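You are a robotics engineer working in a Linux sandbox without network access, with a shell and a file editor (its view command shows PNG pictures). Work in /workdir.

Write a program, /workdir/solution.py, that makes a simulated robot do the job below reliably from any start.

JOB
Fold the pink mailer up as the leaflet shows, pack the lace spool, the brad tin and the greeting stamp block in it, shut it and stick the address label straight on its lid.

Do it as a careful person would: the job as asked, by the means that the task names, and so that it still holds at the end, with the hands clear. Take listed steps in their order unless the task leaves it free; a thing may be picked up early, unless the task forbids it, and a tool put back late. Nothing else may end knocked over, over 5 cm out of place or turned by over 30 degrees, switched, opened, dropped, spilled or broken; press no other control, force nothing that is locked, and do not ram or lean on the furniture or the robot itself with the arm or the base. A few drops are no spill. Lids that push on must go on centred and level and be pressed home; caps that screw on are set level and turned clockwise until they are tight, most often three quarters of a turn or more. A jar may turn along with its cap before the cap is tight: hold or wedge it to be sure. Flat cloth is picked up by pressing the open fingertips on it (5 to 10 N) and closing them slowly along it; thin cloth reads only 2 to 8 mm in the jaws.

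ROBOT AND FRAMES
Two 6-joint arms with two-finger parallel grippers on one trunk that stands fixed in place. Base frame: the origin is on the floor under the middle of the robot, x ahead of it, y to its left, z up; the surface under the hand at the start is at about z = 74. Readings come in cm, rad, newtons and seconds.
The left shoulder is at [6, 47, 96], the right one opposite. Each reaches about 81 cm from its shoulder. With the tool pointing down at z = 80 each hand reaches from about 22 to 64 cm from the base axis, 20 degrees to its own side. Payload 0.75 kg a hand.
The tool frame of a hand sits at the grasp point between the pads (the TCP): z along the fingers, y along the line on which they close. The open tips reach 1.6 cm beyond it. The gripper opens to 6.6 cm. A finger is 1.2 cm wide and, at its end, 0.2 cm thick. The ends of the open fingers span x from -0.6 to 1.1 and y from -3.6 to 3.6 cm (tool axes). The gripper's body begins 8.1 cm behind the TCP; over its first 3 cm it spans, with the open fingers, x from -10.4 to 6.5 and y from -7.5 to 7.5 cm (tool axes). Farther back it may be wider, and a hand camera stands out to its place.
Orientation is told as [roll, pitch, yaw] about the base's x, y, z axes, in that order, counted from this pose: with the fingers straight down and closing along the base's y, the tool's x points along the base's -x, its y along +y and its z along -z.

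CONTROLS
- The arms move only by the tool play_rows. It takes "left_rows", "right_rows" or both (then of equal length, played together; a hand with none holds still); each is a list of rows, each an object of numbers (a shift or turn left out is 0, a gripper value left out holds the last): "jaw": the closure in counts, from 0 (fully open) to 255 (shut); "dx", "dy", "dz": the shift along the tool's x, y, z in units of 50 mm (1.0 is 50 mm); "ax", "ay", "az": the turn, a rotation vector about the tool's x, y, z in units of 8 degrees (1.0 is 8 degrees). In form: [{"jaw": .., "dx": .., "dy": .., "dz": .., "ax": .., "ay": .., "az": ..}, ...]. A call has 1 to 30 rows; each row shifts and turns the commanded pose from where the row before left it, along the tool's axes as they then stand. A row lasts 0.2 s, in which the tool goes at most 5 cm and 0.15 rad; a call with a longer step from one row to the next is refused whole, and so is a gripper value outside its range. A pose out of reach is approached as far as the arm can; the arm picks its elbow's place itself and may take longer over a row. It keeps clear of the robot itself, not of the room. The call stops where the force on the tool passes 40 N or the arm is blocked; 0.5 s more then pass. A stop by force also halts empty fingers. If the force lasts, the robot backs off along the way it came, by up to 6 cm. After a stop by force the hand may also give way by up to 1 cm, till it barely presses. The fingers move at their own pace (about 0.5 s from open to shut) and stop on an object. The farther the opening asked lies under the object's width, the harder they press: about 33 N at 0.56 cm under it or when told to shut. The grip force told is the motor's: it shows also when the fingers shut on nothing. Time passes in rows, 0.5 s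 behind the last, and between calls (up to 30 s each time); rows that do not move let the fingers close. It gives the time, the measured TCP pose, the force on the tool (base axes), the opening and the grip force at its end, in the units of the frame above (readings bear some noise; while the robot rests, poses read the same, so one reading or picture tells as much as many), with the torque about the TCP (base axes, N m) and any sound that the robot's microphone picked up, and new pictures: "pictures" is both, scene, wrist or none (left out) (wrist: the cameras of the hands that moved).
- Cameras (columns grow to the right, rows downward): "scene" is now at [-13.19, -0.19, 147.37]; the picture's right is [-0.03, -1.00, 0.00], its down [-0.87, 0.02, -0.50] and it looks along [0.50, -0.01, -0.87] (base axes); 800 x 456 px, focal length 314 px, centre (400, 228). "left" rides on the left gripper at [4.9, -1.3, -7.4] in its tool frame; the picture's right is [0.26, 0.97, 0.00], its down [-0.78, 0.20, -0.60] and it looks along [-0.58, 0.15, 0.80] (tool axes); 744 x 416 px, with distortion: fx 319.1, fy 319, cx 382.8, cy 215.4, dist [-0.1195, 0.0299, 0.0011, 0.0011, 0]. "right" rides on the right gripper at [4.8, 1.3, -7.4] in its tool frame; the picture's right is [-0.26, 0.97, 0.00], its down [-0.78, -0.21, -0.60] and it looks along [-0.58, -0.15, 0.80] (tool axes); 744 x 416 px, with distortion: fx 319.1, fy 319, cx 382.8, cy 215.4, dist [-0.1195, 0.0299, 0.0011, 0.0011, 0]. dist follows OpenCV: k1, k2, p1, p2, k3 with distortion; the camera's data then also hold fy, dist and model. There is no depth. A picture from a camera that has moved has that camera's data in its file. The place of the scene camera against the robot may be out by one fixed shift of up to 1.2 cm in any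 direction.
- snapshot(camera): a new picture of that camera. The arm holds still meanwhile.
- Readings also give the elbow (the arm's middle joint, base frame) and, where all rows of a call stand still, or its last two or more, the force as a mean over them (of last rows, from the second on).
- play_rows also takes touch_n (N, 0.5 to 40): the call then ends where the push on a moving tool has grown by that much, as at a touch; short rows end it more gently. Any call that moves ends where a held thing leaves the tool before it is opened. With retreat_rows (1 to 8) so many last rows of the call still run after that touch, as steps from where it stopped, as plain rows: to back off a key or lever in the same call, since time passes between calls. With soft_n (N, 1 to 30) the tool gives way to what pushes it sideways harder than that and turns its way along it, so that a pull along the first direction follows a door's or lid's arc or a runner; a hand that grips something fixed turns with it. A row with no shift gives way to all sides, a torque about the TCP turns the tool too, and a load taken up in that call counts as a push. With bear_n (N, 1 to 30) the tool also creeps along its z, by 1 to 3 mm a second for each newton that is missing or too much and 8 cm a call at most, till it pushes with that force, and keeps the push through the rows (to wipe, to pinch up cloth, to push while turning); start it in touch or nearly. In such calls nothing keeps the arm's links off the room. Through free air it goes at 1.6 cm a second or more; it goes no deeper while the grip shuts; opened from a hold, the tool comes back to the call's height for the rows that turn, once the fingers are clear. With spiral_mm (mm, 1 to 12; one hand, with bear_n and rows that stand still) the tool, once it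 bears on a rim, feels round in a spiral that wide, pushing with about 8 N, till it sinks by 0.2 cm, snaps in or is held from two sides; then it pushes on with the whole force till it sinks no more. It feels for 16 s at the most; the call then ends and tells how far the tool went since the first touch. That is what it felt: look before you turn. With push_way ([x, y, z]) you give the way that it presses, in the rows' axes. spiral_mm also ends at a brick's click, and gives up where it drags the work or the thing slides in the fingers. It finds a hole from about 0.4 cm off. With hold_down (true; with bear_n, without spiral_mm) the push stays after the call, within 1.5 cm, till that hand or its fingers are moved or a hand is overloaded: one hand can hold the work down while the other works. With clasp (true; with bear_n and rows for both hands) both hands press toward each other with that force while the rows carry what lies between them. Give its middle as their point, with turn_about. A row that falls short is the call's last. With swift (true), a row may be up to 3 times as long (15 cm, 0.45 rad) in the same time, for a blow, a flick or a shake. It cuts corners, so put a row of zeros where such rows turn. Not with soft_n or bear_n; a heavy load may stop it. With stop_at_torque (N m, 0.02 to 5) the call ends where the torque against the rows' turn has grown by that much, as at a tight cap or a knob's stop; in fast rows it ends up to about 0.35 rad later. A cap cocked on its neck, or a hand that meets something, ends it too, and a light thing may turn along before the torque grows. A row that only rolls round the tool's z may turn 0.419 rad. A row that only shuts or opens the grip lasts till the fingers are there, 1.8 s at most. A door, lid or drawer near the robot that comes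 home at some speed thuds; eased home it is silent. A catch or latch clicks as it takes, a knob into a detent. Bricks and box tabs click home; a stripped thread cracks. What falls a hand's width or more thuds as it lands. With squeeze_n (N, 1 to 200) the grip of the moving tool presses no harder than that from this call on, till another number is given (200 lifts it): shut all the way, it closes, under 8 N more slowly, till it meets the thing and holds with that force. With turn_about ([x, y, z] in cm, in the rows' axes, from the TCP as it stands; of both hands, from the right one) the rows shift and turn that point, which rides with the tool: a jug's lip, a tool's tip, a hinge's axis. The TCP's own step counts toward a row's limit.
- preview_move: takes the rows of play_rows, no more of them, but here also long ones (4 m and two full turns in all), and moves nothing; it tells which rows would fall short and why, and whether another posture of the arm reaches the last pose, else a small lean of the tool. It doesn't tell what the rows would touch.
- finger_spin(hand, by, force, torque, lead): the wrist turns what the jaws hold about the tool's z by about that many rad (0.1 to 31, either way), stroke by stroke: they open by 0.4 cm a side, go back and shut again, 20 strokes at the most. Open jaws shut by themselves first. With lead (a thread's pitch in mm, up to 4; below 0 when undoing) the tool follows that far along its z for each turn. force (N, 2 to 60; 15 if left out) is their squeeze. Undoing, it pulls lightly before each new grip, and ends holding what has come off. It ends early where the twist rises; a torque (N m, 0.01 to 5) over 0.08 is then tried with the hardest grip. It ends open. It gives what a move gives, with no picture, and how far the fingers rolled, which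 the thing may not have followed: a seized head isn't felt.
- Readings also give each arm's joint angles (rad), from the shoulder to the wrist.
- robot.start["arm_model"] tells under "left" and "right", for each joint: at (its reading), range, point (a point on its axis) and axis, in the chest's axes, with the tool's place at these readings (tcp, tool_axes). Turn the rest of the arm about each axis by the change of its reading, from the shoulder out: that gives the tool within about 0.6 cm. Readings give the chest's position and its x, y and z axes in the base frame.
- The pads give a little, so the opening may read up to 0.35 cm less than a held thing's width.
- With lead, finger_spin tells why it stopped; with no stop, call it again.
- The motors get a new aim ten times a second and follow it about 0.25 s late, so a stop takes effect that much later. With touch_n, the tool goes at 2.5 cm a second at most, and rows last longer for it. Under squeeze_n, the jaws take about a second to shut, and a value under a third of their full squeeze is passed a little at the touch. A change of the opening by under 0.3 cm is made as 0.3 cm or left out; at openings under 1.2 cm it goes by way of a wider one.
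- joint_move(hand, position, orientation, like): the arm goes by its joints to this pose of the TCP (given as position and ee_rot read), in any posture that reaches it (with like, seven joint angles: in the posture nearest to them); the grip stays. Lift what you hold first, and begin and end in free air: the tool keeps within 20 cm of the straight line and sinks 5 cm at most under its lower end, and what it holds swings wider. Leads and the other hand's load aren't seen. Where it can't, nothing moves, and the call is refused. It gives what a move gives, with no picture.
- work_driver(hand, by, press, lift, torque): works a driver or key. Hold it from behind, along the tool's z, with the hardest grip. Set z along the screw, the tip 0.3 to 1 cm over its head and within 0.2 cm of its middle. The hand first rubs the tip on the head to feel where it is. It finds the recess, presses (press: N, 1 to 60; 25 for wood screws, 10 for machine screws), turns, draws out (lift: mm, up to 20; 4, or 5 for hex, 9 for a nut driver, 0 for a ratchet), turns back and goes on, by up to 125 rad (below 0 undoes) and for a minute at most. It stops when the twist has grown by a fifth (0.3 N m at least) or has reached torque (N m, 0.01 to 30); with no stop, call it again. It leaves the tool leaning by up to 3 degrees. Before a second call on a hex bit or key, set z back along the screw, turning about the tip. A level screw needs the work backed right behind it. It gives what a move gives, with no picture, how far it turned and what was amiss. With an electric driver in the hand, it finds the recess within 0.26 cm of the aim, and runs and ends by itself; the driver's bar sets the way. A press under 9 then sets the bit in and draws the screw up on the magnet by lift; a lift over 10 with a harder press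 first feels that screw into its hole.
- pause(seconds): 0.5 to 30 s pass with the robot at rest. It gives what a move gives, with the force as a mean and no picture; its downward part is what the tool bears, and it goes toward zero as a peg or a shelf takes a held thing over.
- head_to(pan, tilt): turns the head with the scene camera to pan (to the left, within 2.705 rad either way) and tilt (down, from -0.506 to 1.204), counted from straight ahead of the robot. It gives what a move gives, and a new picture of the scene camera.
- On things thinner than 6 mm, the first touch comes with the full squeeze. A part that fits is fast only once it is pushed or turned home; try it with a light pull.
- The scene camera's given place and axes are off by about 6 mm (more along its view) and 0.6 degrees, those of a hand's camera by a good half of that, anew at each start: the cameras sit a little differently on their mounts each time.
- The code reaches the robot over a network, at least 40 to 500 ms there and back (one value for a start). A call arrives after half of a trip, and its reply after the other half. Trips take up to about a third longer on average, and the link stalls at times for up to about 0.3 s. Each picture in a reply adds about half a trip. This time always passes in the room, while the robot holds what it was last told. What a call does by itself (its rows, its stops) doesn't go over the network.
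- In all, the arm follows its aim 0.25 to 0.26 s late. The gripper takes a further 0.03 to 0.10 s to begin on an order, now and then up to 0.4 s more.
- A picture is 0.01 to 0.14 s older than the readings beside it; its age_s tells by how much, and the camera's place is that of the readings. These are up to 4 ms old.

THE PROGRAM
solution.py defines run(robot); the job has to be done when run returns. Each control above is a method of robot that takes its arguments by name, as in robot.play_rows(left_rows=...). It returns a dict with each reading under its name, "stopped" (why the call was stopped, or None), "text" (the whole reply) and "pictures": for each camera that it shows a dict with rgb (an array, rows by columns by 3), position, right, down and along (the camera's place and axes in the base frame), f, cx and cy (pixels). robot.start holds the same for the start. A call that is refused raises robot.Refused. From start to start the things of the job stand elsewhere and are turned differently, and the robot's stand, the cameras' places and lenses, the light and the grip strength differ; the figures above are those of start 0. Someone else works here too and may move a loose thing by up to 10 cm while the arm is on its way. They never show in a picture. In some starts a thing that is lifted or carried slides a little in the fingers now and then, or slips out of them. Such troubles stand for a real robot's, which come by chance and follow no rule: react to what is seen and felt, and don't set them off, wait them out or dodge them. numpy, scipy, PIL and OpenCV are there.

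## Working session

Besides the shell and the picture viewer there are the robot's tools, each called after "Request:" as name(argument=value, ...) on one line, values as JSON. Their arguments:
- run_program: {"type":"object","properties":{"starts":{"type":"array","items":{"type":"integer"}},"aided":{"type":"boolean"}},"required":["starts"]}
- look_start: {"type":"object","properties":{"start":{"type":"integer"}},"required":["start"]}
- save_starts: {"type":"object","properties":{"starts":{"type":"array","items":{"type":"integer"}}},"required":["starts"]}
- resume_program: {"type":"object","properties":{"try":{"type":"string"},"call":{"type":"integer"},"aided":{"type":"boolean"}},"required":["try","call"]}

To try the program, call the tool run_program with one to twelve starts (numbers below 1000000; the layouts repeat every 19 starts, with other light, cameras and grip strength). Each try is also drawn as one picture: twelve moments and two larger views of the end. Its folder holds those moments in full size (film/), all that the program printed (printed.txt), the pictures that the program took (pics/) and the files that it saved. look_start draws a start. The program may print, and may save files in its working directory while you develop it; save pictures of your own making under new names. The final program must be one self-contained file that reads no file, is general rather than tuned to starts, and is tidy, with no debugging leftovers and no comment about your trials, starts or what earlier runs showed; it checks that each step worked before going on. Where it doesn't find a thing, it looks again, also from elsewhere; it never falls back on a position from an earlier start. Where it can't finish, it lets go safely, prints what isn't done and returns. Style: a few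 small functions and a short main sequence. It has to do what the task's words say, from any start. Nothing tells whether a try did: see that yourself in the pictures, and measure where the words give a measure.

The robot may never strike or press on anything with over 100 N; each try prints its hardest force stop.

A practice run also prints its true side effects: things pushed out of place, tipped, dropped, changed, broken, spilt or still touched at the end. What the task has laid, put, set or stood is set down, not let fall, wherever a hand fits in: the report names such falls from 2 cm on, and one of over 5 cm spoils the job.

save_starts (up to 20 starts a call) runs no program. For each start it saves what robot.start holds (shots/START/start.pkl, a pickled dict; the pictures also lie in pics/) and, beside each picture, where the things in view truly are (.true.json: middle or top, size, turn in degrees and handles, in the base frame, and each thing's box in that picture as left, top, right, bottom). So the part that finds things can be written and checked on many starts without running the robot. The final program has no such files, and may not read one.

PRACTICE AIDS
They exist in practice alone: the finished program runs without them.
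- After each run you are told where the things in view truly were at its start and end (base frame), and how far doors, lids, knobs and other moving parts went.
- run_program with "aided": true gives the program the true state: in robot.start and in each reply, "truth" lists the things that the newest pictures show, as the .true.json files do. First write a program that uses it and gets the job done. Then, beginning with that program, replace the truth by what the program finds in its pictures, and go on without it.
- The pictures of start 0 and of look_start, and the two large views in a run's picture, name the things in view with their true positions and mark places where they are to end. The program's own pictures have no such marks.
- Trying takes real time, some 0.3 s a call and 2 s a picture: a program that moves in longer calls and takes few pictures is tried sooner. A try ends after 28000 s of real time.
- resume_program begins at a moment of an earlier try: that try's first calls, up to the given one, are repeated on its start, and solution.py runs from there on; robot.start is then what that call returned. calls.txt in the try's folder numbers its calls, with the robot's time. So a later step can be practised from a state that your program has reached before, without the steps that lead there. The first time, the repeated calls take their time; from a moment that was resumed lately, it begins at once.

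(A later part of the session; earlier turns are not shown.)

```bash
cd /workdir; cat src/a_geometry.py src/b_rig.py
```

```text
"""Folds a mailer box from its flat blank, packs three things in it, shuts it and labels it."""
import re
from collections import namedtuple
from contextlib import contextmanager, suppress

import cv2
import numpy as np
from scipy.ndimage import map_coordinates
from scipy.optimize import least_squares
from scipy.spatial.transform import Rotation

TABLE = 74.0
OPEN = 6.6
HANDS = ('left', 'right')
OTHER = {'left': 'right', 'right': 'left'}
SIGN = {'left': -1, 'right': 1}

Aim = namedtuple('Aim', 'p R gap')


class Failed(Exception):
    """A step could not be done."""


def require(condition, trouble):
    if not condition:
        raise Failed(trouble)


# ---------------------------------------------------------------- geometry

def vec(*v):
    return np.array(v, float)


def unit(v):
    return np.asarray(v, float) / np.linalg.norm(v)


def sin(degrees):
    return np.sin(np.radians(degrees))


def cos(degrees):
    return np.cos(np.radians(degrees))


def turn(rotvec):
    return cv2.Rodrigues(np.asarray(rotvec, float))[0]


def rotvec(R):
    return Rotation.from_matrix(R).as_rotvec()


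def rot_y(a):
    c, s = np.cos(a), np.sin(a)
    return np.array([[c, 0, s], [0, 1, 0], [-s, 0, c]])


def rot_z(a):
    c, s = np.cos(a), np.sin(a)
    return np.array([[c, -s, 0], [s, c, 0], [0, 0, 1]])


def wrap(a, period=2 * np.pi):
    return (a + period / 2) % period - period / 2


def down(x=0, y=0):
    """The direction of fingers that point down and lean, tip first, by so many degrees toward x and y."""
    return unit([np.tan(np.radians(x)), np.tan(np.radians(y)), -1])


class Frame:
    """An origin and three axes, possibly mirrored, in which places for a hand are told."""

    def __init__(self, origin, axes):
        self.origin, self.axes = np.asarray(origin, float), axes

    def point(self, p):
        return self.origin + np.asarray(p, float) @ self.axes.T

    def local(self, p):
        return (np.asarray(p, float) - self.origin) @ self.axes

    def aim(self, tip, along, camera, gap, finger=None):
        """The tool pose with the fingers along a direction and the hand camera on a given side.

        The tip of the finger on the side `finger`, else the point between both tips, comes to `tip`."""
        z = unit(self.axes @ along)
        y = unit(np.cross(z, self.axes @ camera))
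        R = np.column_stack([np.cross(y, z), y, z])
        which = 0 if finger is None else np.sign(y @ self.axes @ finger)
        return Aim(self.point(tip) - R @ vec(.25, which * gap / 2, 1.6), R, gap)


BASE = Frame([0, 0, 0], np.eye(3))


def level(place):
    """The frame of a thing that stands at (x, y, z, yaw)."""
    return Frame(place[:3], rot_z(np.radians(place[3])))


def shifted(aim, x=0, y=0, z=0):
    return aim._replace(p=aim.p + vec(x, y, z))


def drawn_back(aim, distance):
    return shifted(aim, *-distance * aim.R[:, 2])


def turned(aim, point, axis, degrees):
    spin = turn(axis * np.radians(degrees))
    return Aim(point + spin @ (aim.p - point), spin @ aim.R, aim.gap)


# ---------------------------------------------------------------- the arms

JOINT_LOW = vec(-3.054, -1.815, .2, -3.054, -1.83, -3.054)
JOINT_HIGH = vec(3.054, 1.22, 3.1, 3.054, 2.199, 3.054)
STIFFNESS = vec(80, 280, 270, 60, 120, 10)
FARTHEST_PUSH = 4.9
UPPER_ARM, FOREARM, HAND_LENGTH = vec(5.95, 0, 30), 30.0, 19.97


def shoulder(hand):
    return vec(6, -47 * SIGN[hand], 96)


def raised(hand, aim, height):
    """The aim with the fingertips at least so far over the table, righted and drawn in as far as the arm needs."""
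    along, away = aim.R[:, 2], unit((aim.p - shoulder(hand)) * [1, 1, 0])
    righting = turn(np.cross(along, away) * max(0, -along @ away - .45))
    aim = shifted(aim._replace(R=righting @ aim.R), z=max(0, TABLE + height + 1.6 - aim.p[2]))
    stretch = aim.p - HAND_LENGTH * aim.R[:, 2] - shoulder(hand)
    return shifted(aim, *-max(0, np.linalg.norm(stretch) - 59) * unit(stretch * [1, 1, 0]))


def viewpoint(frame, lean, camera, distance):
    """An aim from which the hand's camera sees the origin of a frame clear of the open fingers."""
    R = frame.aim((0, 0, 0), down(*lean), camera, OPEN).R
    return Aim(frame.origin - R @ vec(-3, 0, distance), R, OPEN)


def easy_aim(hand, tip):
    """Shut fingertips at a place, with the hand in the plane of the arm and leaning back toward the shoulder."""
    away = (tip - shoulder(hand)) * [1, 1, 0]
    lean = np.interp(np.linalg.norm(away), (52, 64), (2, 26))
    return BASE.aim(tip, sin(lean) * unit(away) - vec(0, 0, cos(lean)), -away, 0)


def arm_chain(hand, q):
    """Elbow, wrist, tool point, tool axes and the six joint axes."""
    m = SIGN[hand]
    R1 = rot_z(m * q[0])
    R2 = R1 @ rot_y(q[1])
    R3 = R2 @ rot_y(q[2])
    R4 = R3 @ rot_z(m * q[3])
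    R5 = R4 @ rot_y(q[4])
    R6 = R5 @ rot_z(m * q[5])
    elbow = shoulder(hand) + R2 @ UPPER_ARM
    wrist = elbow + R3[:, 2] * FOREARM
    axes = [m * R1[:, 2], R1[:, 1], R1[:, 1], m * R3[:, 2], R4[:, 1], m * R5[:, 2]]
    return elbow, wrist, wrist + R6[:, 2] * HAND_LENGTH, R6, np.array(axes)


def forward(hand, q):
    return arm_chain(hand, q)[2:4]


def inverse(hand, p, R):
    """Joint angles for a tool pose, or None where it is out of reach."""
    m, upper = SIGN[hand], np.linalg.norm(UPPER_ARM)
    w = p - HAND_LENGTH * R[:, 2] - shoulder(hand)
    bend = (w @ w - upper ** 2 - FOREARM ** 2) / (2 * upper * FOREARM)
    if abs(bend) > 1:
        return None
    bend, crank = np.arccos(bend), np.arctan2(UPPER_ARM[0], UPPER_ARM[2])
    waist = np.arctan2(w[1], w[0])
    lift = np.arctan2(np.hypot(w[0], w[1]), w[2]) - crank
    lift -= np.arctan2(FOREARM * np.sin(bend), upper + FOREARM * np.cos(bend))
    M = (rot_z(waist) @ rot_y(lift + bend + crank)).T @ R
    q = vec(m * waist, lift, bend + crank, m * np.arctan2(M[1, 2], M[0, 2]),
            np.arccos(np.clip(M[2, 2], -1, 1)), m * np.arctan2(M[2, 1], -M[2, 0]))
    return q if (q > JOINT_LOW).all() and (q < JOINT_HIGH).all() else None


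def pushing(hand, aim, force):
    """The aim beyond a touch at which the soft joints press there with the fingertips with a force (N)."""
    q = inverse(hand, aim.p, aim.R)
    if q is None:
        return aim
    elbow, wrist, p, R, axes = arm_chain(hand, q)
    levers = p + 1.6 * R[:, 2] - np.array([shoulder(hand), shoulder(hand), elbow, wrist, wrist, wrist])
    give = (np.cross(levers / 100, force) * axes).sum(1) / STIFFNESS
    return Aim(*forward(hand, q + give / max(1, np.linalg.norm(forward(hand, q + give)[0] - p) / FARTHEST_PUSH)), aim.gap)


def gravity_load(hand, q):
    """Rough torque (N m) that the arm's weight puts on each joint."""
    elbow, wrist, _, R, axes = arm_chain(hand, q)
    pivots = np.array([shoulder(hand), shoulder(hand), elbow, wrist, wrist, wrist])
    load = np.zeros(6)
    for centre, mass, last in (((pivots[0] + elbow) / 2, .8, 2), ((elbow + wrist) / 2, .7, 3),
                               (wrist + 8 * R[:, 2], .9, 6)):
        arm = (centre - pivots[:last]) / 100
        load[:last] += 9.81 * mass * (arm[:, 0] * axes[:last, 1] - arm[:, 1] * axes[:last, 0])
    return load


def hand_parts(gap):
    """Points all over the two fingers, the rail, the motor and the camera of a hand, in its tool frame."""
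    across, out, depth = np.mgrid[-1:1:3j, 0:1:2j, 0:9.7:20j].reshape(3, -1)
    thickness = gap / 2 + out * np.minimum(.2 + .32 * depth, 2.6)
    fingers = [np.column_stack([.25 + across * (.45 + .27 * depth), s * thickness, 1.6 - depth]) for s in (-1, 1)]
    blocks = (-3, 3, -7.5, 7.5, -12, -8.1), (-10.4, -3, -2.6, 2.6, -15, -10), (3, 6.5, -3.6, 3.6, -11, -6.8)
    return fingers + [np.mgrid[a:b:6j, c:d:11j, e:f:2j].reshape(3, -1).T for a, b, c, d, e, f in blocks]


# ---------------------------------------------------------------- moving

FRICTION = np.radians([.14, .9, .46, .13, .24, .16])
SAG = np.radians([0, -.165, -.06, -.5, -.6, 0])
FINGERS_DOWN = np.diag([-1., 1, -1])


def jaw(gap):
    return round(255 * (1 - gap / OPEN))


class Arm:
    """One arm: its calibration, where it is meant to be, and the pose that its motors were told."""

    def __init__(self, hand, reading):
        self.hand = hand
        self.offset, self.flex, self.mount, self.shift = np.zeros(6), np.zeros(6), np.zeros(6), np.zeros(3)
        self.way, self.bias = np.zeros(6), np.zeros(6)
        self.read(reading)
        self.aim = Aim(*self.true_pose(), OPEN)
        self.stop()

    def read(self, reading):
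        R = Rotation.from_euler('xyz', reading[self.hand + '_ee_rot']).as_matrix() @ FINGERS_DOWN
        self.pose = np.array(reading[self.hand + '_position']), R
        self.q = inverse(self.hand, *self.pose)
        if self.q is None:
            self.q = np.delete(reading[self.hand + '_joint angles'], 2)
        self.force = np.array(reading[self.hand + '_ft_force'])
        self.gap = reading[self.hand + '_gripper_width']

    def stop(self, keep_aim=False):
        """After a stop the motors hold about the pose that was reached."""
        self.told, self.exact = forward(self.hand, self.q + .65 * SAG * gravity_load(self.hand, self.q)), False
        if not keep_aim:
            self.q_aim, self.aim = self.q.copy(), Aim(*self.true_pose(), self.aim.gap)

    def true_pose(self, q=None):
        q = self.q if q is None else q
        p, R = forward(self.hand, q + self.offset + self.flex * gravity_load(self.hand, q))
        return p + self.shift, R

    def body(self):
        """Convex parts, as points, that cover the hand and the forearm."""
        (p, R), (elbow, wrist, *_) = self.true_pose(), arm_chain(self.hand, self.q)
        ball = np.mgrid[-4:4:2j, -4:4:2j, -4:4:2j].reshape(3, -1).T
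        links = [np.vstack([a + ball, b + ball]) for a, b in ((p - 13 * R[:, 2], wrist), (wrist, elbow))]
        return [p + part @ R.T for part in hand_parts(self.gap)] + links

    def joints(self, aim):
        """The joint readings at which the tool truly is at aim, or None."""
        q = inverse(self.hand, aim.p - self.shift, aim.R)
        return None if q is None else q - self.offset - self.flex * gravity_load(self.hand, q)

    def row(self, aim, slack):
        """The row that takes the tool on to aim, with the joints' sag and (unless slack) friction allowed for."""
        q = self.joints(aim)
        if not slack:
            self.way = np.clip(self.way + (q - self.q_aim) / np.radians(.1), -1, 1)
        p, R = forward(self.hand, q + self.way * FRICTION + SAG * gravity_load(self.hand, q) + self.bias)
        shift, spin = self.told[1].T @ (p - self.told[0]), rotvec(self.told[1].T @ R)
        spin *= min(1, .148 / max(np.linalg.norm(spin), 1e-9))
        shift *= min(1, 4.9 / max(np.linalg.norm(shift), 1e-9))
        self.told = self.told[0] + self.told[1] @ shift, self.told[1] @ turn(spin)
        self.q_aim, self.aim = q, aim
        values = [*shift / 5, *np.degrees(spin) / 8, jaw(aim.gap)]
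        return dict(zip(('dx', 'dy', 'dz', 'ax', 'ay', 'az', 'jaw'), map(float, values)))

    def line(self, aims, step, start=None):
        """Straight pieces through the aims, at most step cm a row."""
        path = [start or self.aim]
        for b in aims:
            a = path[-1]
            spin = rotvec(a.R.T @ b.R)
            n = int(np.ceil(max(np.linalg.norm(b.p - a.p) / step, np.linalg.norm(spin) / min(.12, .08 * step), .1)))
            path += [Aim(a.p + (b.p - a.p) * t, a.R @ turn(spin * t), b.gap) for t in np.arange(1, n + 1) / n]
        return path[1:]

    def arc(self, start, aim):
        """The way to an aim on which the joints turn evenly; for long moves in free air."""
        a, b = inverse(self.hand, *start[:2]), inverse(self.hand, *aim[:2])
        if a is None or b is None:
            raise Failed(f'a place is out of the {self.hand} arm\'s reach')
        for n in range(1, 200):
            poses = [forward(self.hand, a + (b - a) * t) for t in np.linspace(0, 1, n + 1)]
            if all(np.linalg.norm(u[0] - v[0]) < 3.5 and np.linalg.norm(rotvec(u[1].T @ v[1])) < .125
                   for u, v in zip(poses, poses[1:])):
                return [Aim(p, R, aim.gap) for p, R in poses[1:]]


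class Rig:
    """Both arms, moved in true coordinates."""

    def __init__(self, robot):
        self.robot = robot
        self.arms = {hand: Arm(hand, robot.start) for hand in HANDS}
        self.reply, self.clicks = robot.start, 0

    def take(self, reply):
        self.reply = reply
        self.clicks += sum(line.count('click') for line in reply['text'].splitlines() if line.startswith('heard'))
        for arm in self.arms.values():
            arm.read(reply)

    def play(self, paths, free=False, slack=False, **options):
        """Plays paths (hand: aims, one a row). Tells whether they ran to their end."""
        n, done = max(map(len, paths.values())), 0
        if any(self.arms[hand].joints(aim) is None for hand in paths for aim in paths[hand]):
            raise Failed('a place is out of reach')
        before = {hand: arm.q for hand, arm in self.arms.items()}
        while done < n:
            rows = {hand + '_rows': [self.arms[hand].row(path[min(i, len(path) - 1)], slack)
                                     for i in range(done, min(n, done + 30))] for hand, path in paths.items()}
            self.take(self.robot.play_rows(**rows, **options))
            stopped = self.reply['stopped'] or ''
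            if 'left the tool' in stopped:
                done += int(re.search(r'row (\d+)', stopped)[1]) - 1
                paths = {hand: paths.get(hand, [arm.aim]) for hand, arm in self.arms.items()}
                for arm in self.arms.values():
                    arm.stop(keep_aim=True)
            elif stopped or 'out of reach' in self.reply['text']:
                for hand in HANDS if stopped else paths:
                    self.arms[hand].stop()
                return False
            else:
                done += 30
        for hand in paths if free else ():
            arm = self.arms[hand]
            arm.bias += .3 * np.clip(arm.q_aim - arm.q, -.015, .015) * (abs(arm.q - before[hand]) > .015) * arm.exact
        return True

    def move(self, hand, *aims, step=1.5, **options):
        return self.play({hand: self.arms[hand].line(aims, step)}, **options)

    def both(self, aims, step=1.5, **options):
        """Moves both hands in step through their lists of aims."""
        paths = {hand: self.arms[hand].line(aims[hand], step) for hand in HANDS}
        n = max(map(len, paths.values()))
        return self.play({hand: [path[i * len(path) // n] for i in range(n)] for hand, path in paths.items()}, **options)

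    def grip(self, hand, gap, squeeze=200):
        """Opens or shuts the fingers and tells the opening that they come to."""
        self.arms[hand].aim = self.arms[hand].aim._replace(gap=gap)
        for _ in range(3):
            self.take(self.robot.play_rows(**{hand + '_rows': [{'jaw': jaw(gap)}]}, squeeze_n=squeeze))
            if not self.reply['stopped']:
                break
            for arm in self.arms.values():
                arm.stop()
        return self.arms[hand].gap

    def wait(self, seconds):
        self.take(self.robot.pause(seconds=seconds))

    def restate(self, hand):
        """Tells the motors their pose outright, since rows only count on from the last one."""
        arm = self.arms[hand]
        angles = Rotation.from_matrix(arm.told[1] @ FINGERS_DOWN).as_euler('xyz')
        self.take(self.robot.joint_move(hand=hand, position=arm.told[0].tolist(), orientation=angles.tolist(),
                                        like=np.insert(arm.q, 2, 0).tolist()))
        arm.exact = True

    def travel(self, hand, aim, height):
        """Goes up till the fingers are height cm over the table, across, and down to aim."""
        arm = self.arms[hand]
        up, over = raised(hand, arm.aim, height), raised(hand, aim, height)
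        if not arm.exact:
            self.move(hand, up, step=3)
            self.restate(hand)
        path = arm.line([up], 3) + arm.arc(up, over) + [over] + arm.line([aim], 2, start=over)
        if not self.play({hand: path}, free=True):
            raise Failed(f'the {hand} arm was stopped on its way')
```

```bash
cd /workdir; cat src/c_mailer.py src/d_sight.py src/d_things.py src/f_job.py
```

```text
# ---------------------------------------------------------------- the mailer

CARD = .3
HALF_WIDTH, HALF_DEPTH, WALL = 9.33, 5.65, 6.33
EAR_X, EAR, SIDE_END, TOP_END, INNER_END = 9.0, 5.26, 15.65, 16.3, 22.45
LID_Y, TUCK_Y, WING_X = 11.94, 22.94, 8.22

Panel = namedtuple('Panel', 'parent pivot axis outline')


def blank_panels():
    """The blank lying flat, x to the right and y toward the lid. Angles count toward the shut box."""
    def mirrored(half):
        return half + [(-x, y) for x, y in reversed(half)]

    def both_ends(half):
        return half + [(x, -y) for x, y in reversed(half)]

    panels = {
        'base': Panel(None, (0, 0), (1, 0), mirrored([(HALF_WIDTH, -HALF_DEPTH), (HALF_WIDTH, HALF_DEPTH)])),
        'front wall': Panel('base', (0, -HALF_DEPTH), (-1, 0), mirrored([(EAR_X, -11.98), (EAR_X, -HALF_DEPTH)])),
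        'back wall': Panel('base', (0, HALF_DEPTH), (1, 0), mirrored([(EAR_X, HALF_DEPTH), (EAR_X, LID_Y)])),
        'lid': Panel('back wall', (0, LID_Y), (1, 0), mirrored([(WING_X, LID_Y), (WING_X, TUCK_Y)])),
        'tuck flap': Panel('lid', (0, TUCK_Y), (1, 0),
                           mirrored([(7.75, TUCK_Y), (7.75, 26.6), (7.2, 28), (5.75, 28.57)]))}
    ear = [(EAR_X, 5.9), (EAR_X + EAR, 5.9), (EAR_X + EAR, 10.17), (11.63, 11.66), (EAR_X, 11.66)]
    wing = [(WING_X, 12.2), (10.58, 13.04), (12.51, 15.09), (13.6, 16.9), (13.6, 20.37), (WING_X, 22.25)]
    for hand, s in SIGN.items():
        for name, parent, x, outline in (
                ('front ear', 'front wall', EAR_X, [(x, -y) for x, y in reversed(ear)]),
                ('back ear', 'back wall', EAR_X, ear),
                ('outer wall', 'base', HALF_WIDTH, both_ends([(HALF_WIDTH, -5.65), (SIDE_END, -5.65)])),
                ('wall top', hand + ' outer wall', SIDE_END, both_ends([(SIDE_END, -5.4), (TOP_END, -5.4)])),
                ('inner wall', hand + ' wall top', TOP_END, both_ends([(TOP_END, -5.4), (INNER_END, -5.11)])),
                ('lid wing', 'lid', WING_X, wing)):
            panels[f'{hand} {name}'] = Panel(parent, (s * x, 0), (0, -s), [(s * u, y) for u, y in outline][::s])
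    return panels


PANELS = blank_panels()


def along_outline(outline, step=.5):
    """Evenly spread points on a closed outline, each with a neighbour a little farther on."""
    pairs = []
    for a, b in zip(np.array(outline, float), np.roll(outline, -1, 0)):
        n = max(1, int(np.linalg.norm(b - a) / step))
        pairs += [(a + (b - a) * t, a + (b - a) * (t + .1 / n)) for t in (np.arange(n) + .5) / n]
    return np.array(pairs)


CORNERS = {name: np.array(panel.outline, float) for name, panel in PANELS.items()}
RIMS = {name: along_outline(panel.outline) for name, panel in PANELS.items()}


class Mailer:
    """Where the mailer lies and how far each crease is folded (degrees)."""

    def __init__(self, x, y, yaw):
        self.place = vec(x, y, yaw)
        self.angles = {name: 0. for name in PANELS if name != 'base'}

    def frame(self, hand='right'):
        """The floor of the box on the table, with x toward the side of that hand."""
        return Frame([*self.place[:2], TABLE], rot_z(np.radians(self.place[2])) * [SIGN[hand], 1, 1])

    def panel(self, name, hand='right', angles=None):
        """The frame that carries a panel's flat coordinates (z = 0 in the middle of the card) to where it is."""
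        angles = {**self.angles, **(angles or {})}
        origin, axes = np.zeros(3), np.eye(3)
        while name != 'base':
            pivot = vec(*PANELS[name].pivot, 0)
            fold = turn(vec(*PANELS[name].axis, 0) * np.radians(angles[name]))
            origin, axes, name = pivot + fold @ (origin - pivot), fold @ axes, PANELS[name].parent
        floor = self.frame()
        return Frame(floor.point(origin + [0, 0, CARD / 2]), floor.axes @ axes * [SIGN[hand], 1, 1])

    def faces(self, shapes, eye):
        """Flat points of each panel, carried onto its face that is turned to an eye."""
        frames = {name: self.panel(name) for name in shapes}
        return [frame.point((0, 0, np.copysign(CARD / 2, frame.local(eye)[2]))) + shapes[name] @ frame.axes[:, :2].T
                for name, frame in frames.items()]

    def changed(self, names, change):
        """A copy with a change added to the place and to the named angles."""
        box = Mailer(*self.place + change[:3])
        box.angles = {**self.angles, **{name: self.angles[name] + by for name, by in zip(names, change[3:])}}
        return box


# ---------------------------------------------------------------- seeing the mailer

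class View:
    """A picture from a hand, freed of distortion, with what each pixel says for or against the mailer."""

    def __init__(self, picture, arm, other):
        K = np.array([[picture['f'], 0, picture['cx']], [0, picture['fy'], picture['cy']], [0, 0, 1]])
        height, width, _ = picture['rgb'].shape
        self.K = K + [[0, 0, 52], [0, 0, 32], [0, 0, 0]]
        maps = cv2.initUndistortRectifyMap(K, np.array(picture['dist'], float), None, self.K, (width + 104, height + 64), cv2.CV_32FC1)
        self.rgb = cv2.remap(picture['rgb'], *maps, cv2.INTER_LINEAR).astype(np.float32)
        self.arm, self.q, (p, R) = arm, arm.q, arm.pose
        self.mount = Frame(R.T @ (picture['position'] - p), R.T @ np.column_stack([picture[k] for k in ('right', 'down', 'along')]))
        self.locate()
        robot = self.cover(arm.body()[:2] + other.body(), convex=True) | (self.rgb.max(2) == 0)
        self.clear = cv2.dilate(robot, np.ones((13, 13))) == 0
        smooth = cv2.GaussianBlur(self.rgb, (0, 0), .8)
        self.pink, bright = smooth @ np.float32([1, -2, 1]) / (smooth.sum(2) + 30), smooth.max(2) > 75
        self.pink -= min(.05, np.percentile(self.pink[bright], 25))
        self.votes = np.clip((self.pink - .06) / .035, -1, 1) * (self.clear & (bright | (self.pink > .25)))
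        slope = squared_slope(self.rgb, 1.3) * self.clear
        self.lines = slope / (abs(slope) + .025 ** 2)

    def locate(self):
        """Works out where the camera was, by the arm's calibration."""
        (p, R), error = self.arm.true_pose(self.q), self.arm.mount
        self.camera = Frame(p + R @ (self.mount.origin + error[:3]), R @ turn(error[3:]) @ self.mount.axes)

    def pixels(self, points):
        seen = self.camera.local(points)
        return seen[..., :2] / np.maximum(seen[..., 2:], .3) * self.K.diagonal()[:2] + self.K[:2, 2]

    def cover(self, shapes, convex=False):
        """The pixels that some polygons, or the hulls of some sets of points, take up."""
        mask = np.zeros(self.rgb.shape[:2], np.uint8)
        for shape in shapes:
            if convex:
                shape = shape[self.camera.local(shape)[:, 2] > .3]
            if len(shape):
                corners = np.int32(16 * np.clip(self.pixels(shape), -2e4, 2e4))
                cv2.fillPoly(mask, [cv2.convexHull(corners) if convex else corners], 1, shift=4)
        return mask

    def silhouette(self, box):
        return self.cover(box.faces(CORNERS, self.camera.origin))

    def rim(self, box):
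        return self.pixels(np.vstack(box.faces(RIMS, self.camera.origin)))

    def outline_match(self, box, name):
        """How many points of a panel's outline lie on a line of the picture that runs their way."""
        rim = self.pixels(box.faces({name: RIMS[name]}, self.camera.origin)[0])
        lines = sample(self.lines.real, rim[:, 0]) + 1j * sample(self.lines.imag, rim[:, 0])
        return -(lines * np.exp(-2j * np.angle((rim[:, 1] - rim[:, 0]) @ [1, 1j]))).real.sum()

    def edges(self, box, reach):
        """Pairs points of the mailer's expected silhouette with colour edges within some pixels of them."""
        rim, mask = self.rim(box), self.silhouette(box)
        points, normals = rim[:, 0], (rim[:, 1] - rim[:, 0]) @ [[0, 1], [-1, 0]]
        normals /= np.linalg.norm(normals, axis=1, keepdims=True) + 1e-9
        normals *= np.where(sample(mask, points + 3 * normals) > .5, -1, 1)[:, None]
        steps = np.arange(-reach - 5, reach + 6)
        lines = points[:, None] + steps[:, None] * normals[:, None]
        pink, votes, inside = (sample(image, lines) for image in (self.pink, self.votes, mask))
        before, after = inside[:, reach + 2] > .5, inside[:, reach + 8:reach + 11].max(1) < .5
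        outer = before & after & (abs(votes[:, [reach + 1, reach + 10]]).min(1) > .1)
        drop = pink[:, 4:-6] - pink[:, 6:-4]
        merit = np.minimum(drop, .05) * (votes[:, 1:-9] > .3) * (votes[:, 10:] < -.3) + .01 * drop
        best = np.clip((merit * np.exp(-.5 * (steps[5:-5] / reach) ** 2)).argmax(1), 1, 2 * reach - 1)
        rows = np.flatnonzero(outer & (merit[np.arange(len(best)), best] > .012))
        near = np.clip(best[rows, None] + np.arange(-2, 3), 0, 2 * reach)
        weights = np.maximum(drop[rows[:, None], near], 0) ** 2
        offsets = (weights * near).sum(1) / weights.sum(1) - reach
        return Edges(rows, points[rows] + offsets[:, None] * normals[rows], normals[rows], outer.sum())

    def misses(self, box, edges):
        return ((self.rim(box)[edges.rows, 0] - edges.pixels) * edges.normals).sum(1)


Edges = namedtuple('Edges', 'rows pixels normals expected')


def sample(image, pixels):
    return map_coordinates(image, [pixels[..., 1], pixels[..., 0]], order=1, output=np.float32)


def squared_slope(rgb, blur):
    """The slope of a picture's brightness as complex numbers, squared so that both signs of a line count alike."""
    light = cv2.GaussianBlur(np.log(rgb + 10), (0, 0), blur)
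    return ((np.gradient(light, axis=1) + 1j * np.gradient(light, axis=0)) ** 2).mean(2)


def agreement(views, box):
    """The share of the mailer's silhouette, where that can be seen, that lies on colour edges."""
    edges = [view.edges(box, 4) for view in views]
    hits = sum((abs(view.misses(box, found)) < 2.5).sum() for view, found in zip(views, edges))
    return hits / max(40, sum(found.expected for found in edges))


def search_mailer(views, box, span, spins):
    """Tries the mailer, folded as it is, at all places and turns about its last one; gives the best of them."""
    grid = np.mgrid[-span:span + 1, -span:span + 1, :1].reshape(3, -1).T
    inner = {name: .85 * rim[::4, 0] + .15 * rim[:, 0].mean(0) for name, rim in RIMS.items()}
    trials = []
    for spin in spins:
        points = np.vstack(box.changed((), vec(0, 0, spin)).faces(inner, views[0].camera.origin)) + grid[:, None]
        votes = sum(sample(view.votes, view.pixels(points)) for view in views)
        score = np.minimum(votes, 3 * votes).sum(1)
        trials.append((score.max(), *grid[score.argmax(), :2], spin))
    return box.changed((), vec(*max(trials)[1:]))


def fit_mailer(views, box, spreads):
    """Fits the mailer's place and angles to the views: first by area, then by edges. Spreads tell how unsure the angles are."""
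    names = list(spreads)
    scale = vec(1.5, 1.5, 5, *spreads.values())
    axes, unknown = np.eye(len(scale)), np.flatnonzero(scale > 5)

    def merit(x, *outlined):
        trial = box.changed(names, x * scale)
        area = sum(view.votes[view.silhouette(trial) > 0].sum() for view in views)
        return area + 30 * sum(view.outline_match(trial, name) for view in views for name in outlined) - 60 * x @ x

    def settle(start, reach):
        edges = [view.edges(box.changed(names, start * scale), reach) for view in views]

        def misses(x):
            trial = box.changed(names, x * scale)
            pixels = [view.misses(trial, found) / max(1, reach / 4) for view, found in zip(views, edges)]
            return np.concatenate(pixels + [x[:3], ((x - start) * scale)[3:] / 2])
        return least_squares(misses, start, loss='cauchy', f_scale=1.2, max_nfev=5).x
    x = np.zeros(len(scale))
    for steps in (np.linspace(-2, 2, 9), (-.5, -.25, 0, .25, .5)):
        for i in 0, 1, 2, *unknown:
            x = max((x + step * axes[i] for step in steps), key=merit)
    x = settle(settle(x, 12), 8)
    for i in unknown:
        x = max((x + (step - x[i]) * axes[i] for step in np.arange(-3, 3, 1.5 / scale[i])), key=lambda x: merit(x, names[i - 3]))
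    return box.changed(names, settle(settle(x, 5), 4) * scale)


def refit_mailer(views, box, spreads):
    """Fits the mailer; where it agrees badly, also with its creases loosened and as if it had been moved."""
    fits = [fit_mailer(views, box, spreads)]
    if agreement(views, fits[0]) < .85:
        fits.append(fit_mailer(views, box, {name: max(spread, 10) for name, spread in spreads.items()}))
    if agreement(views, fits[-1]) < .7:
        fits.append(fit_mailer(views, search_mailer(views, fits[0], 12, range(-32, 33, 8)), spreads))
    return max(fits, key=lambda fit: agreement(views, fit) + .08 * (fit is fits[0]))


def calibrate(arms, views, blank):
    """Finds how the joints and cameras of both arms are off, and where the blank lies, from many views of it."""
    scale = np.concatenate([[3, 3, 10], *[np.repeat([.04, .007, .3, .007, .25], [6, 6, 3, 3, 3])] * 2])

    def apply(x):
        for arm, values in zip(arms, (x * scale)[3:].reshape(2, -1)):
            arm.offset, arm.flex, arm.mount, arm.shift = np.split(values, [6, 12, 18])
        for view in views:
            view.locate()
        return blank.changed((), x * scale)

    def misses(x, edges, reach):
        rim = np.vstack(apply(x).faces(RIMS, views[0].camera.origin))[:, 0]
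        return np.concatenate([((view.pixels(rim[found.rows]) - found.pixels) * found.normals).sum(1) * 2 / reach
                               for view, found in zip(views, edges)] + [x])
    edges = [view.edges(fit_mailer([view], search_mailer([view], blank, 7, range(-9, 10, 3)), {}), 8) for view in views]
    x = np.zeros(len(scale))
    for reach in (16, 8, 4, 4):
        x = least_squares(misses, x, args=(edges, reach), loss='soft_l1', f_scale=.7, max_nfev=8).x
        edges = [view.edges(apply(x), reach) for view in views]
    return apply(x)


# ---------------------------------------------------------------- seeing the small things

def ring(radius, n=12):
    return radius * np.exp(2j * np.pi * np.arange(n) / n)


def patch(width, *rows):
    return (np.linspace(-width / 2, width / 2, 15)[:, None] + 1j * vec(*rows)).ravel()


def oblong(width, depth):
    return np.array([complex(x * width, y * depth) / 2 for x, y in ((1, -1), (1, 1), (-1, 1), (-1, -1))])


Look = namedtuple('Look', 'bottom height outline yaws ink plain contrast')
LOOKS = {'lace spool': Look(74.5, 1.7, ring(2.1, 40), [0], ring(.25), ring(1.2), (.45, 9)),
         'brad tin': Look(74.5, 1.7, ring(1.95, 40), [0], ring(.25), ring(1.45), (-.03, .3)),
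         'stamp block': Look(74.5, 1.7, oblong(4.4, 2.4), range(0, 180, 6), patch(3.2, -.2, 0, .2), patch(3.6, -.9, .9), (.2, 9)),
         'label': Look(82, 0, oblong(6, 8.5), range(0, 360, 4), patch(3.8, -2.9, -2.2), patch(3.8, -1.3, 2.6), (.12, 9))}


def spot(view, name, ground, span):
    """Looks for the top of a thing within span cm of the origin of a frame that it lies in. Gives (x, y, yaw) there, or None."""
    look, half = LOOKS[name], span + 6.5
    x, y = np.mgrid[-half:half:.1, -half:half:.1]
    pixels = np.float32(view.pixels(ground.point(np.dstack([x, y, 0 * x + look.height]))))
    flat, clear = cv2.remap(view.rgb, pixels, None, cv2.INTER_LINEAR), sample(view.clear, pixels) > .5
    light, slope = cv2.GaussianBlur(np.log(flat + 10), (0, 0), 1).mean(2), -squared_slope(flat, 1).conj() * clear
    rim, onward = (along_outline(np.column_stack([look.outline.real, look.outline.imag]), .35) @ [1, 1j]).T
    normals = -np.exp(-2j * np.angle(onward - rim))

    def under(image, points):
        at = (points + half * (1 + 1j)) * 10 + .5 + .5j
        return image[at.real.astype(int), at.imag.astype(int)]

    def shade(points):
        return np.average(under(light, points), 1, under(clear, points) + 1e-6)

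    def best(centre, reach, step, yaws, softness):
        edges, trials = slope / (abs(slope) + softness ** 2), []
        places = centre + np.mgrid[-reach:reach:step, -reach:reach:step].reshape(2, -1).T @ [[1], [1j]]
        for yaw in yaws:
            spin = np.exp(1j * np.radians(yaw))
            contrast = shade(places + look.plain * spin) - shade(places + look.ink * spin)
            score = (under(edges, places + rim * spin) @ normals / spin ** 2).real / len(rim)
            score -= 3 * abs(contrast - np.clip(contrast, *look.contrast))
            trials.append((score.max(), places[score.argmax(), 0], yaw))
        return max(trials, key=lambda trial: trial[0])
    _, centre, yaw = best(0, span, .2, look.yaws, .04)
    _, centre, yaw = best(centre, .3, .04, yaw + np.arange(-4, 4.1, .5) * (len(look.yaws) > 1), .12)
    return vec(centre.real, centre.imag, yaw) if best(centre, .05, .05, [yaw], .03)[0] > .68 else None


# ---------------------------------------------------------------- keeping track

class Job:
    """The robot and what it knows of the things on the table."""

    def __init__(self, robot):
        self.rig, self.place, self.things = Rig(robot), vec(37.1, -6, -90), {}
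        self.box, self.unsure = Mailer(*self.place), {}
        self.height, self.retries = 11, 0
        self.parked, self.holding, self.taken_from, self.moved_last = set(), set(), {}, 'left'

    def travel(self, hand, aim):
        self.parked.discard(hand)
        self.moved_last = hand
        self.rig.travel(hand, aim, self.height)

    def approach(self, hand, aim):
        """Goes to an aim at the mailer; if nothing holds that, it makes sure on the way that it has not been moved."""
        if OTHER[hand] in self.parked:
            self.travel(hand, raised(hand, aim, self.height))
            self.watch()
        self.travel(hand, aim)

    def lookout(self, hand, y=0, z=19):
        gap = 0 if hand in self.holding else OPEN
        self.travel(hand, Mailer(*self.place).frame(hand).aim((22, y, z), down(x=-20), (1, 0, 0), gap))
        self.parked.add(hand)

    def park(self, *hands):
        """Takes hands aside, to where their cameras have the mailer in view."""
        for hand in hands:
            if hand not in self.parked:
                self.lookout(hand)

    def release(self, hand, rise=6):
        """Puts back what the hand carries, opens the fingers a little, draws them back and parks the hand."""
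        arm = self.rig.arms[hand]
        self.holding.discard(hand)
        if hand in self.taken_from:
            self.travel(hand, self.taken_from.pop(hand))
        if hand not in self.parked:
            self.rig.move(hand, Aim(*arm.true_pose(), arm.aim.gap), step=.5)
            self.rig.grip(hand, min(OPEN, arm.gap + (1 if arm.gap > 1 else 2.5)))
            self.rig.move(hand, raised(hand, drawn_back(arm.aim, rise), 0))
            self.park(hand)

    def withdraw(self):
        """Takes away the hands that hold nothing, the working one first."""
        for hand in self.moved_last, OTHER[self.moved_last]:
            if hand not in self.holding:
                with suppress(Failed, self.rig.robot.Refused):
                    self.release(hand)

    def view(self, hand):
        picture = self.rig.robot.snapshot(camera=hand)['pictures'][hand]
        return View(picture, self.rig.arms[hand], self.rig.arms[OTHER[hand]])

    def expect(self, angle, spread, *names):
        """Notes the angle that some creases should have by the next look, and how unsure that is."""
        for name in names:
            self.box.angles[name], self.unsure[name] = angle, spread

    @contextmanager
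    def folding(self, name, angle, spread):
        """Frames work on a crease: however that ends, the next look measures the crease anew."""
        try:
            yield
        finally:
            self.expect(angle, spread, name)

    def look(self):
        """Finds the mailer's place and angles anew, with the cameras of the parked hands. Gives the angles."""
        spreads = {name: spread for name, spread in self.unsure.items() if spread}
        for elsewhere in (None, (-6, 25), (5, 25)):
            for hand in sorted(self.parked) if elsewhere else ():
                self.lookout(hand, *elsewhere)
            views = [self.view(hand) for hand in sorted(self.parked)]
            box = refit_mailer(views, self.box, spreads)
            if agreement(views, box) > .5:
                self.box, self.unsure = box, dict.fromkeys(spreads, 3)
                return box.angles
        raise Failed('the mailer does not look as it should')

    def watch(self):
        """Makes sure that the mailer is still where it was."""
        known = self.box
        self.look()
        require((abs(self.box.place - known.place) < (.8, .8, 4)).all(), 'the mailer has been moved')
        self.box = known

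    def in_place(self, leeway=1.):
        return (abs(self.box.place - self.place) < leeway * vec(.9, 1, 3.5)).all()

    def glance(self, hand, name, near, span):
        """Tells whether a hand sees a thing within span cm of a place, and notes where."""
        seen = spot(self.view(hand), name, level((*near[:3], 0)), span)
        if seen is not None:
            self.things[name] = vec(*near[:2] + seen[:2], near[2], seen[2])
        return seen is not None

    def note(self, *what):
        pass


def find(job, name):
    """Looks for a thing where it was last seen, and then from place to place over the left of the table."""
    places = [(x, y) for y in (29, 39, 18) for x in (41, 31, 50)]
    if name in job.things:
        places.insert(0, job.things[name][:2])
    elif 'label' in job.things:
        places.insert(0, level(job.things['label']).point((0, -9, 0))[:2])
    for x, y in places:
        job.travel('left', viewpoint(level((x, y, TABLE, 0)), (0, 0), (0, 1, 0), 25))
        if job.glance('left', name, vec(x, y, LOOKS[name].bottom), 13):
            return
    raise Failed(f'the {name} is nowhere to be seen')
```

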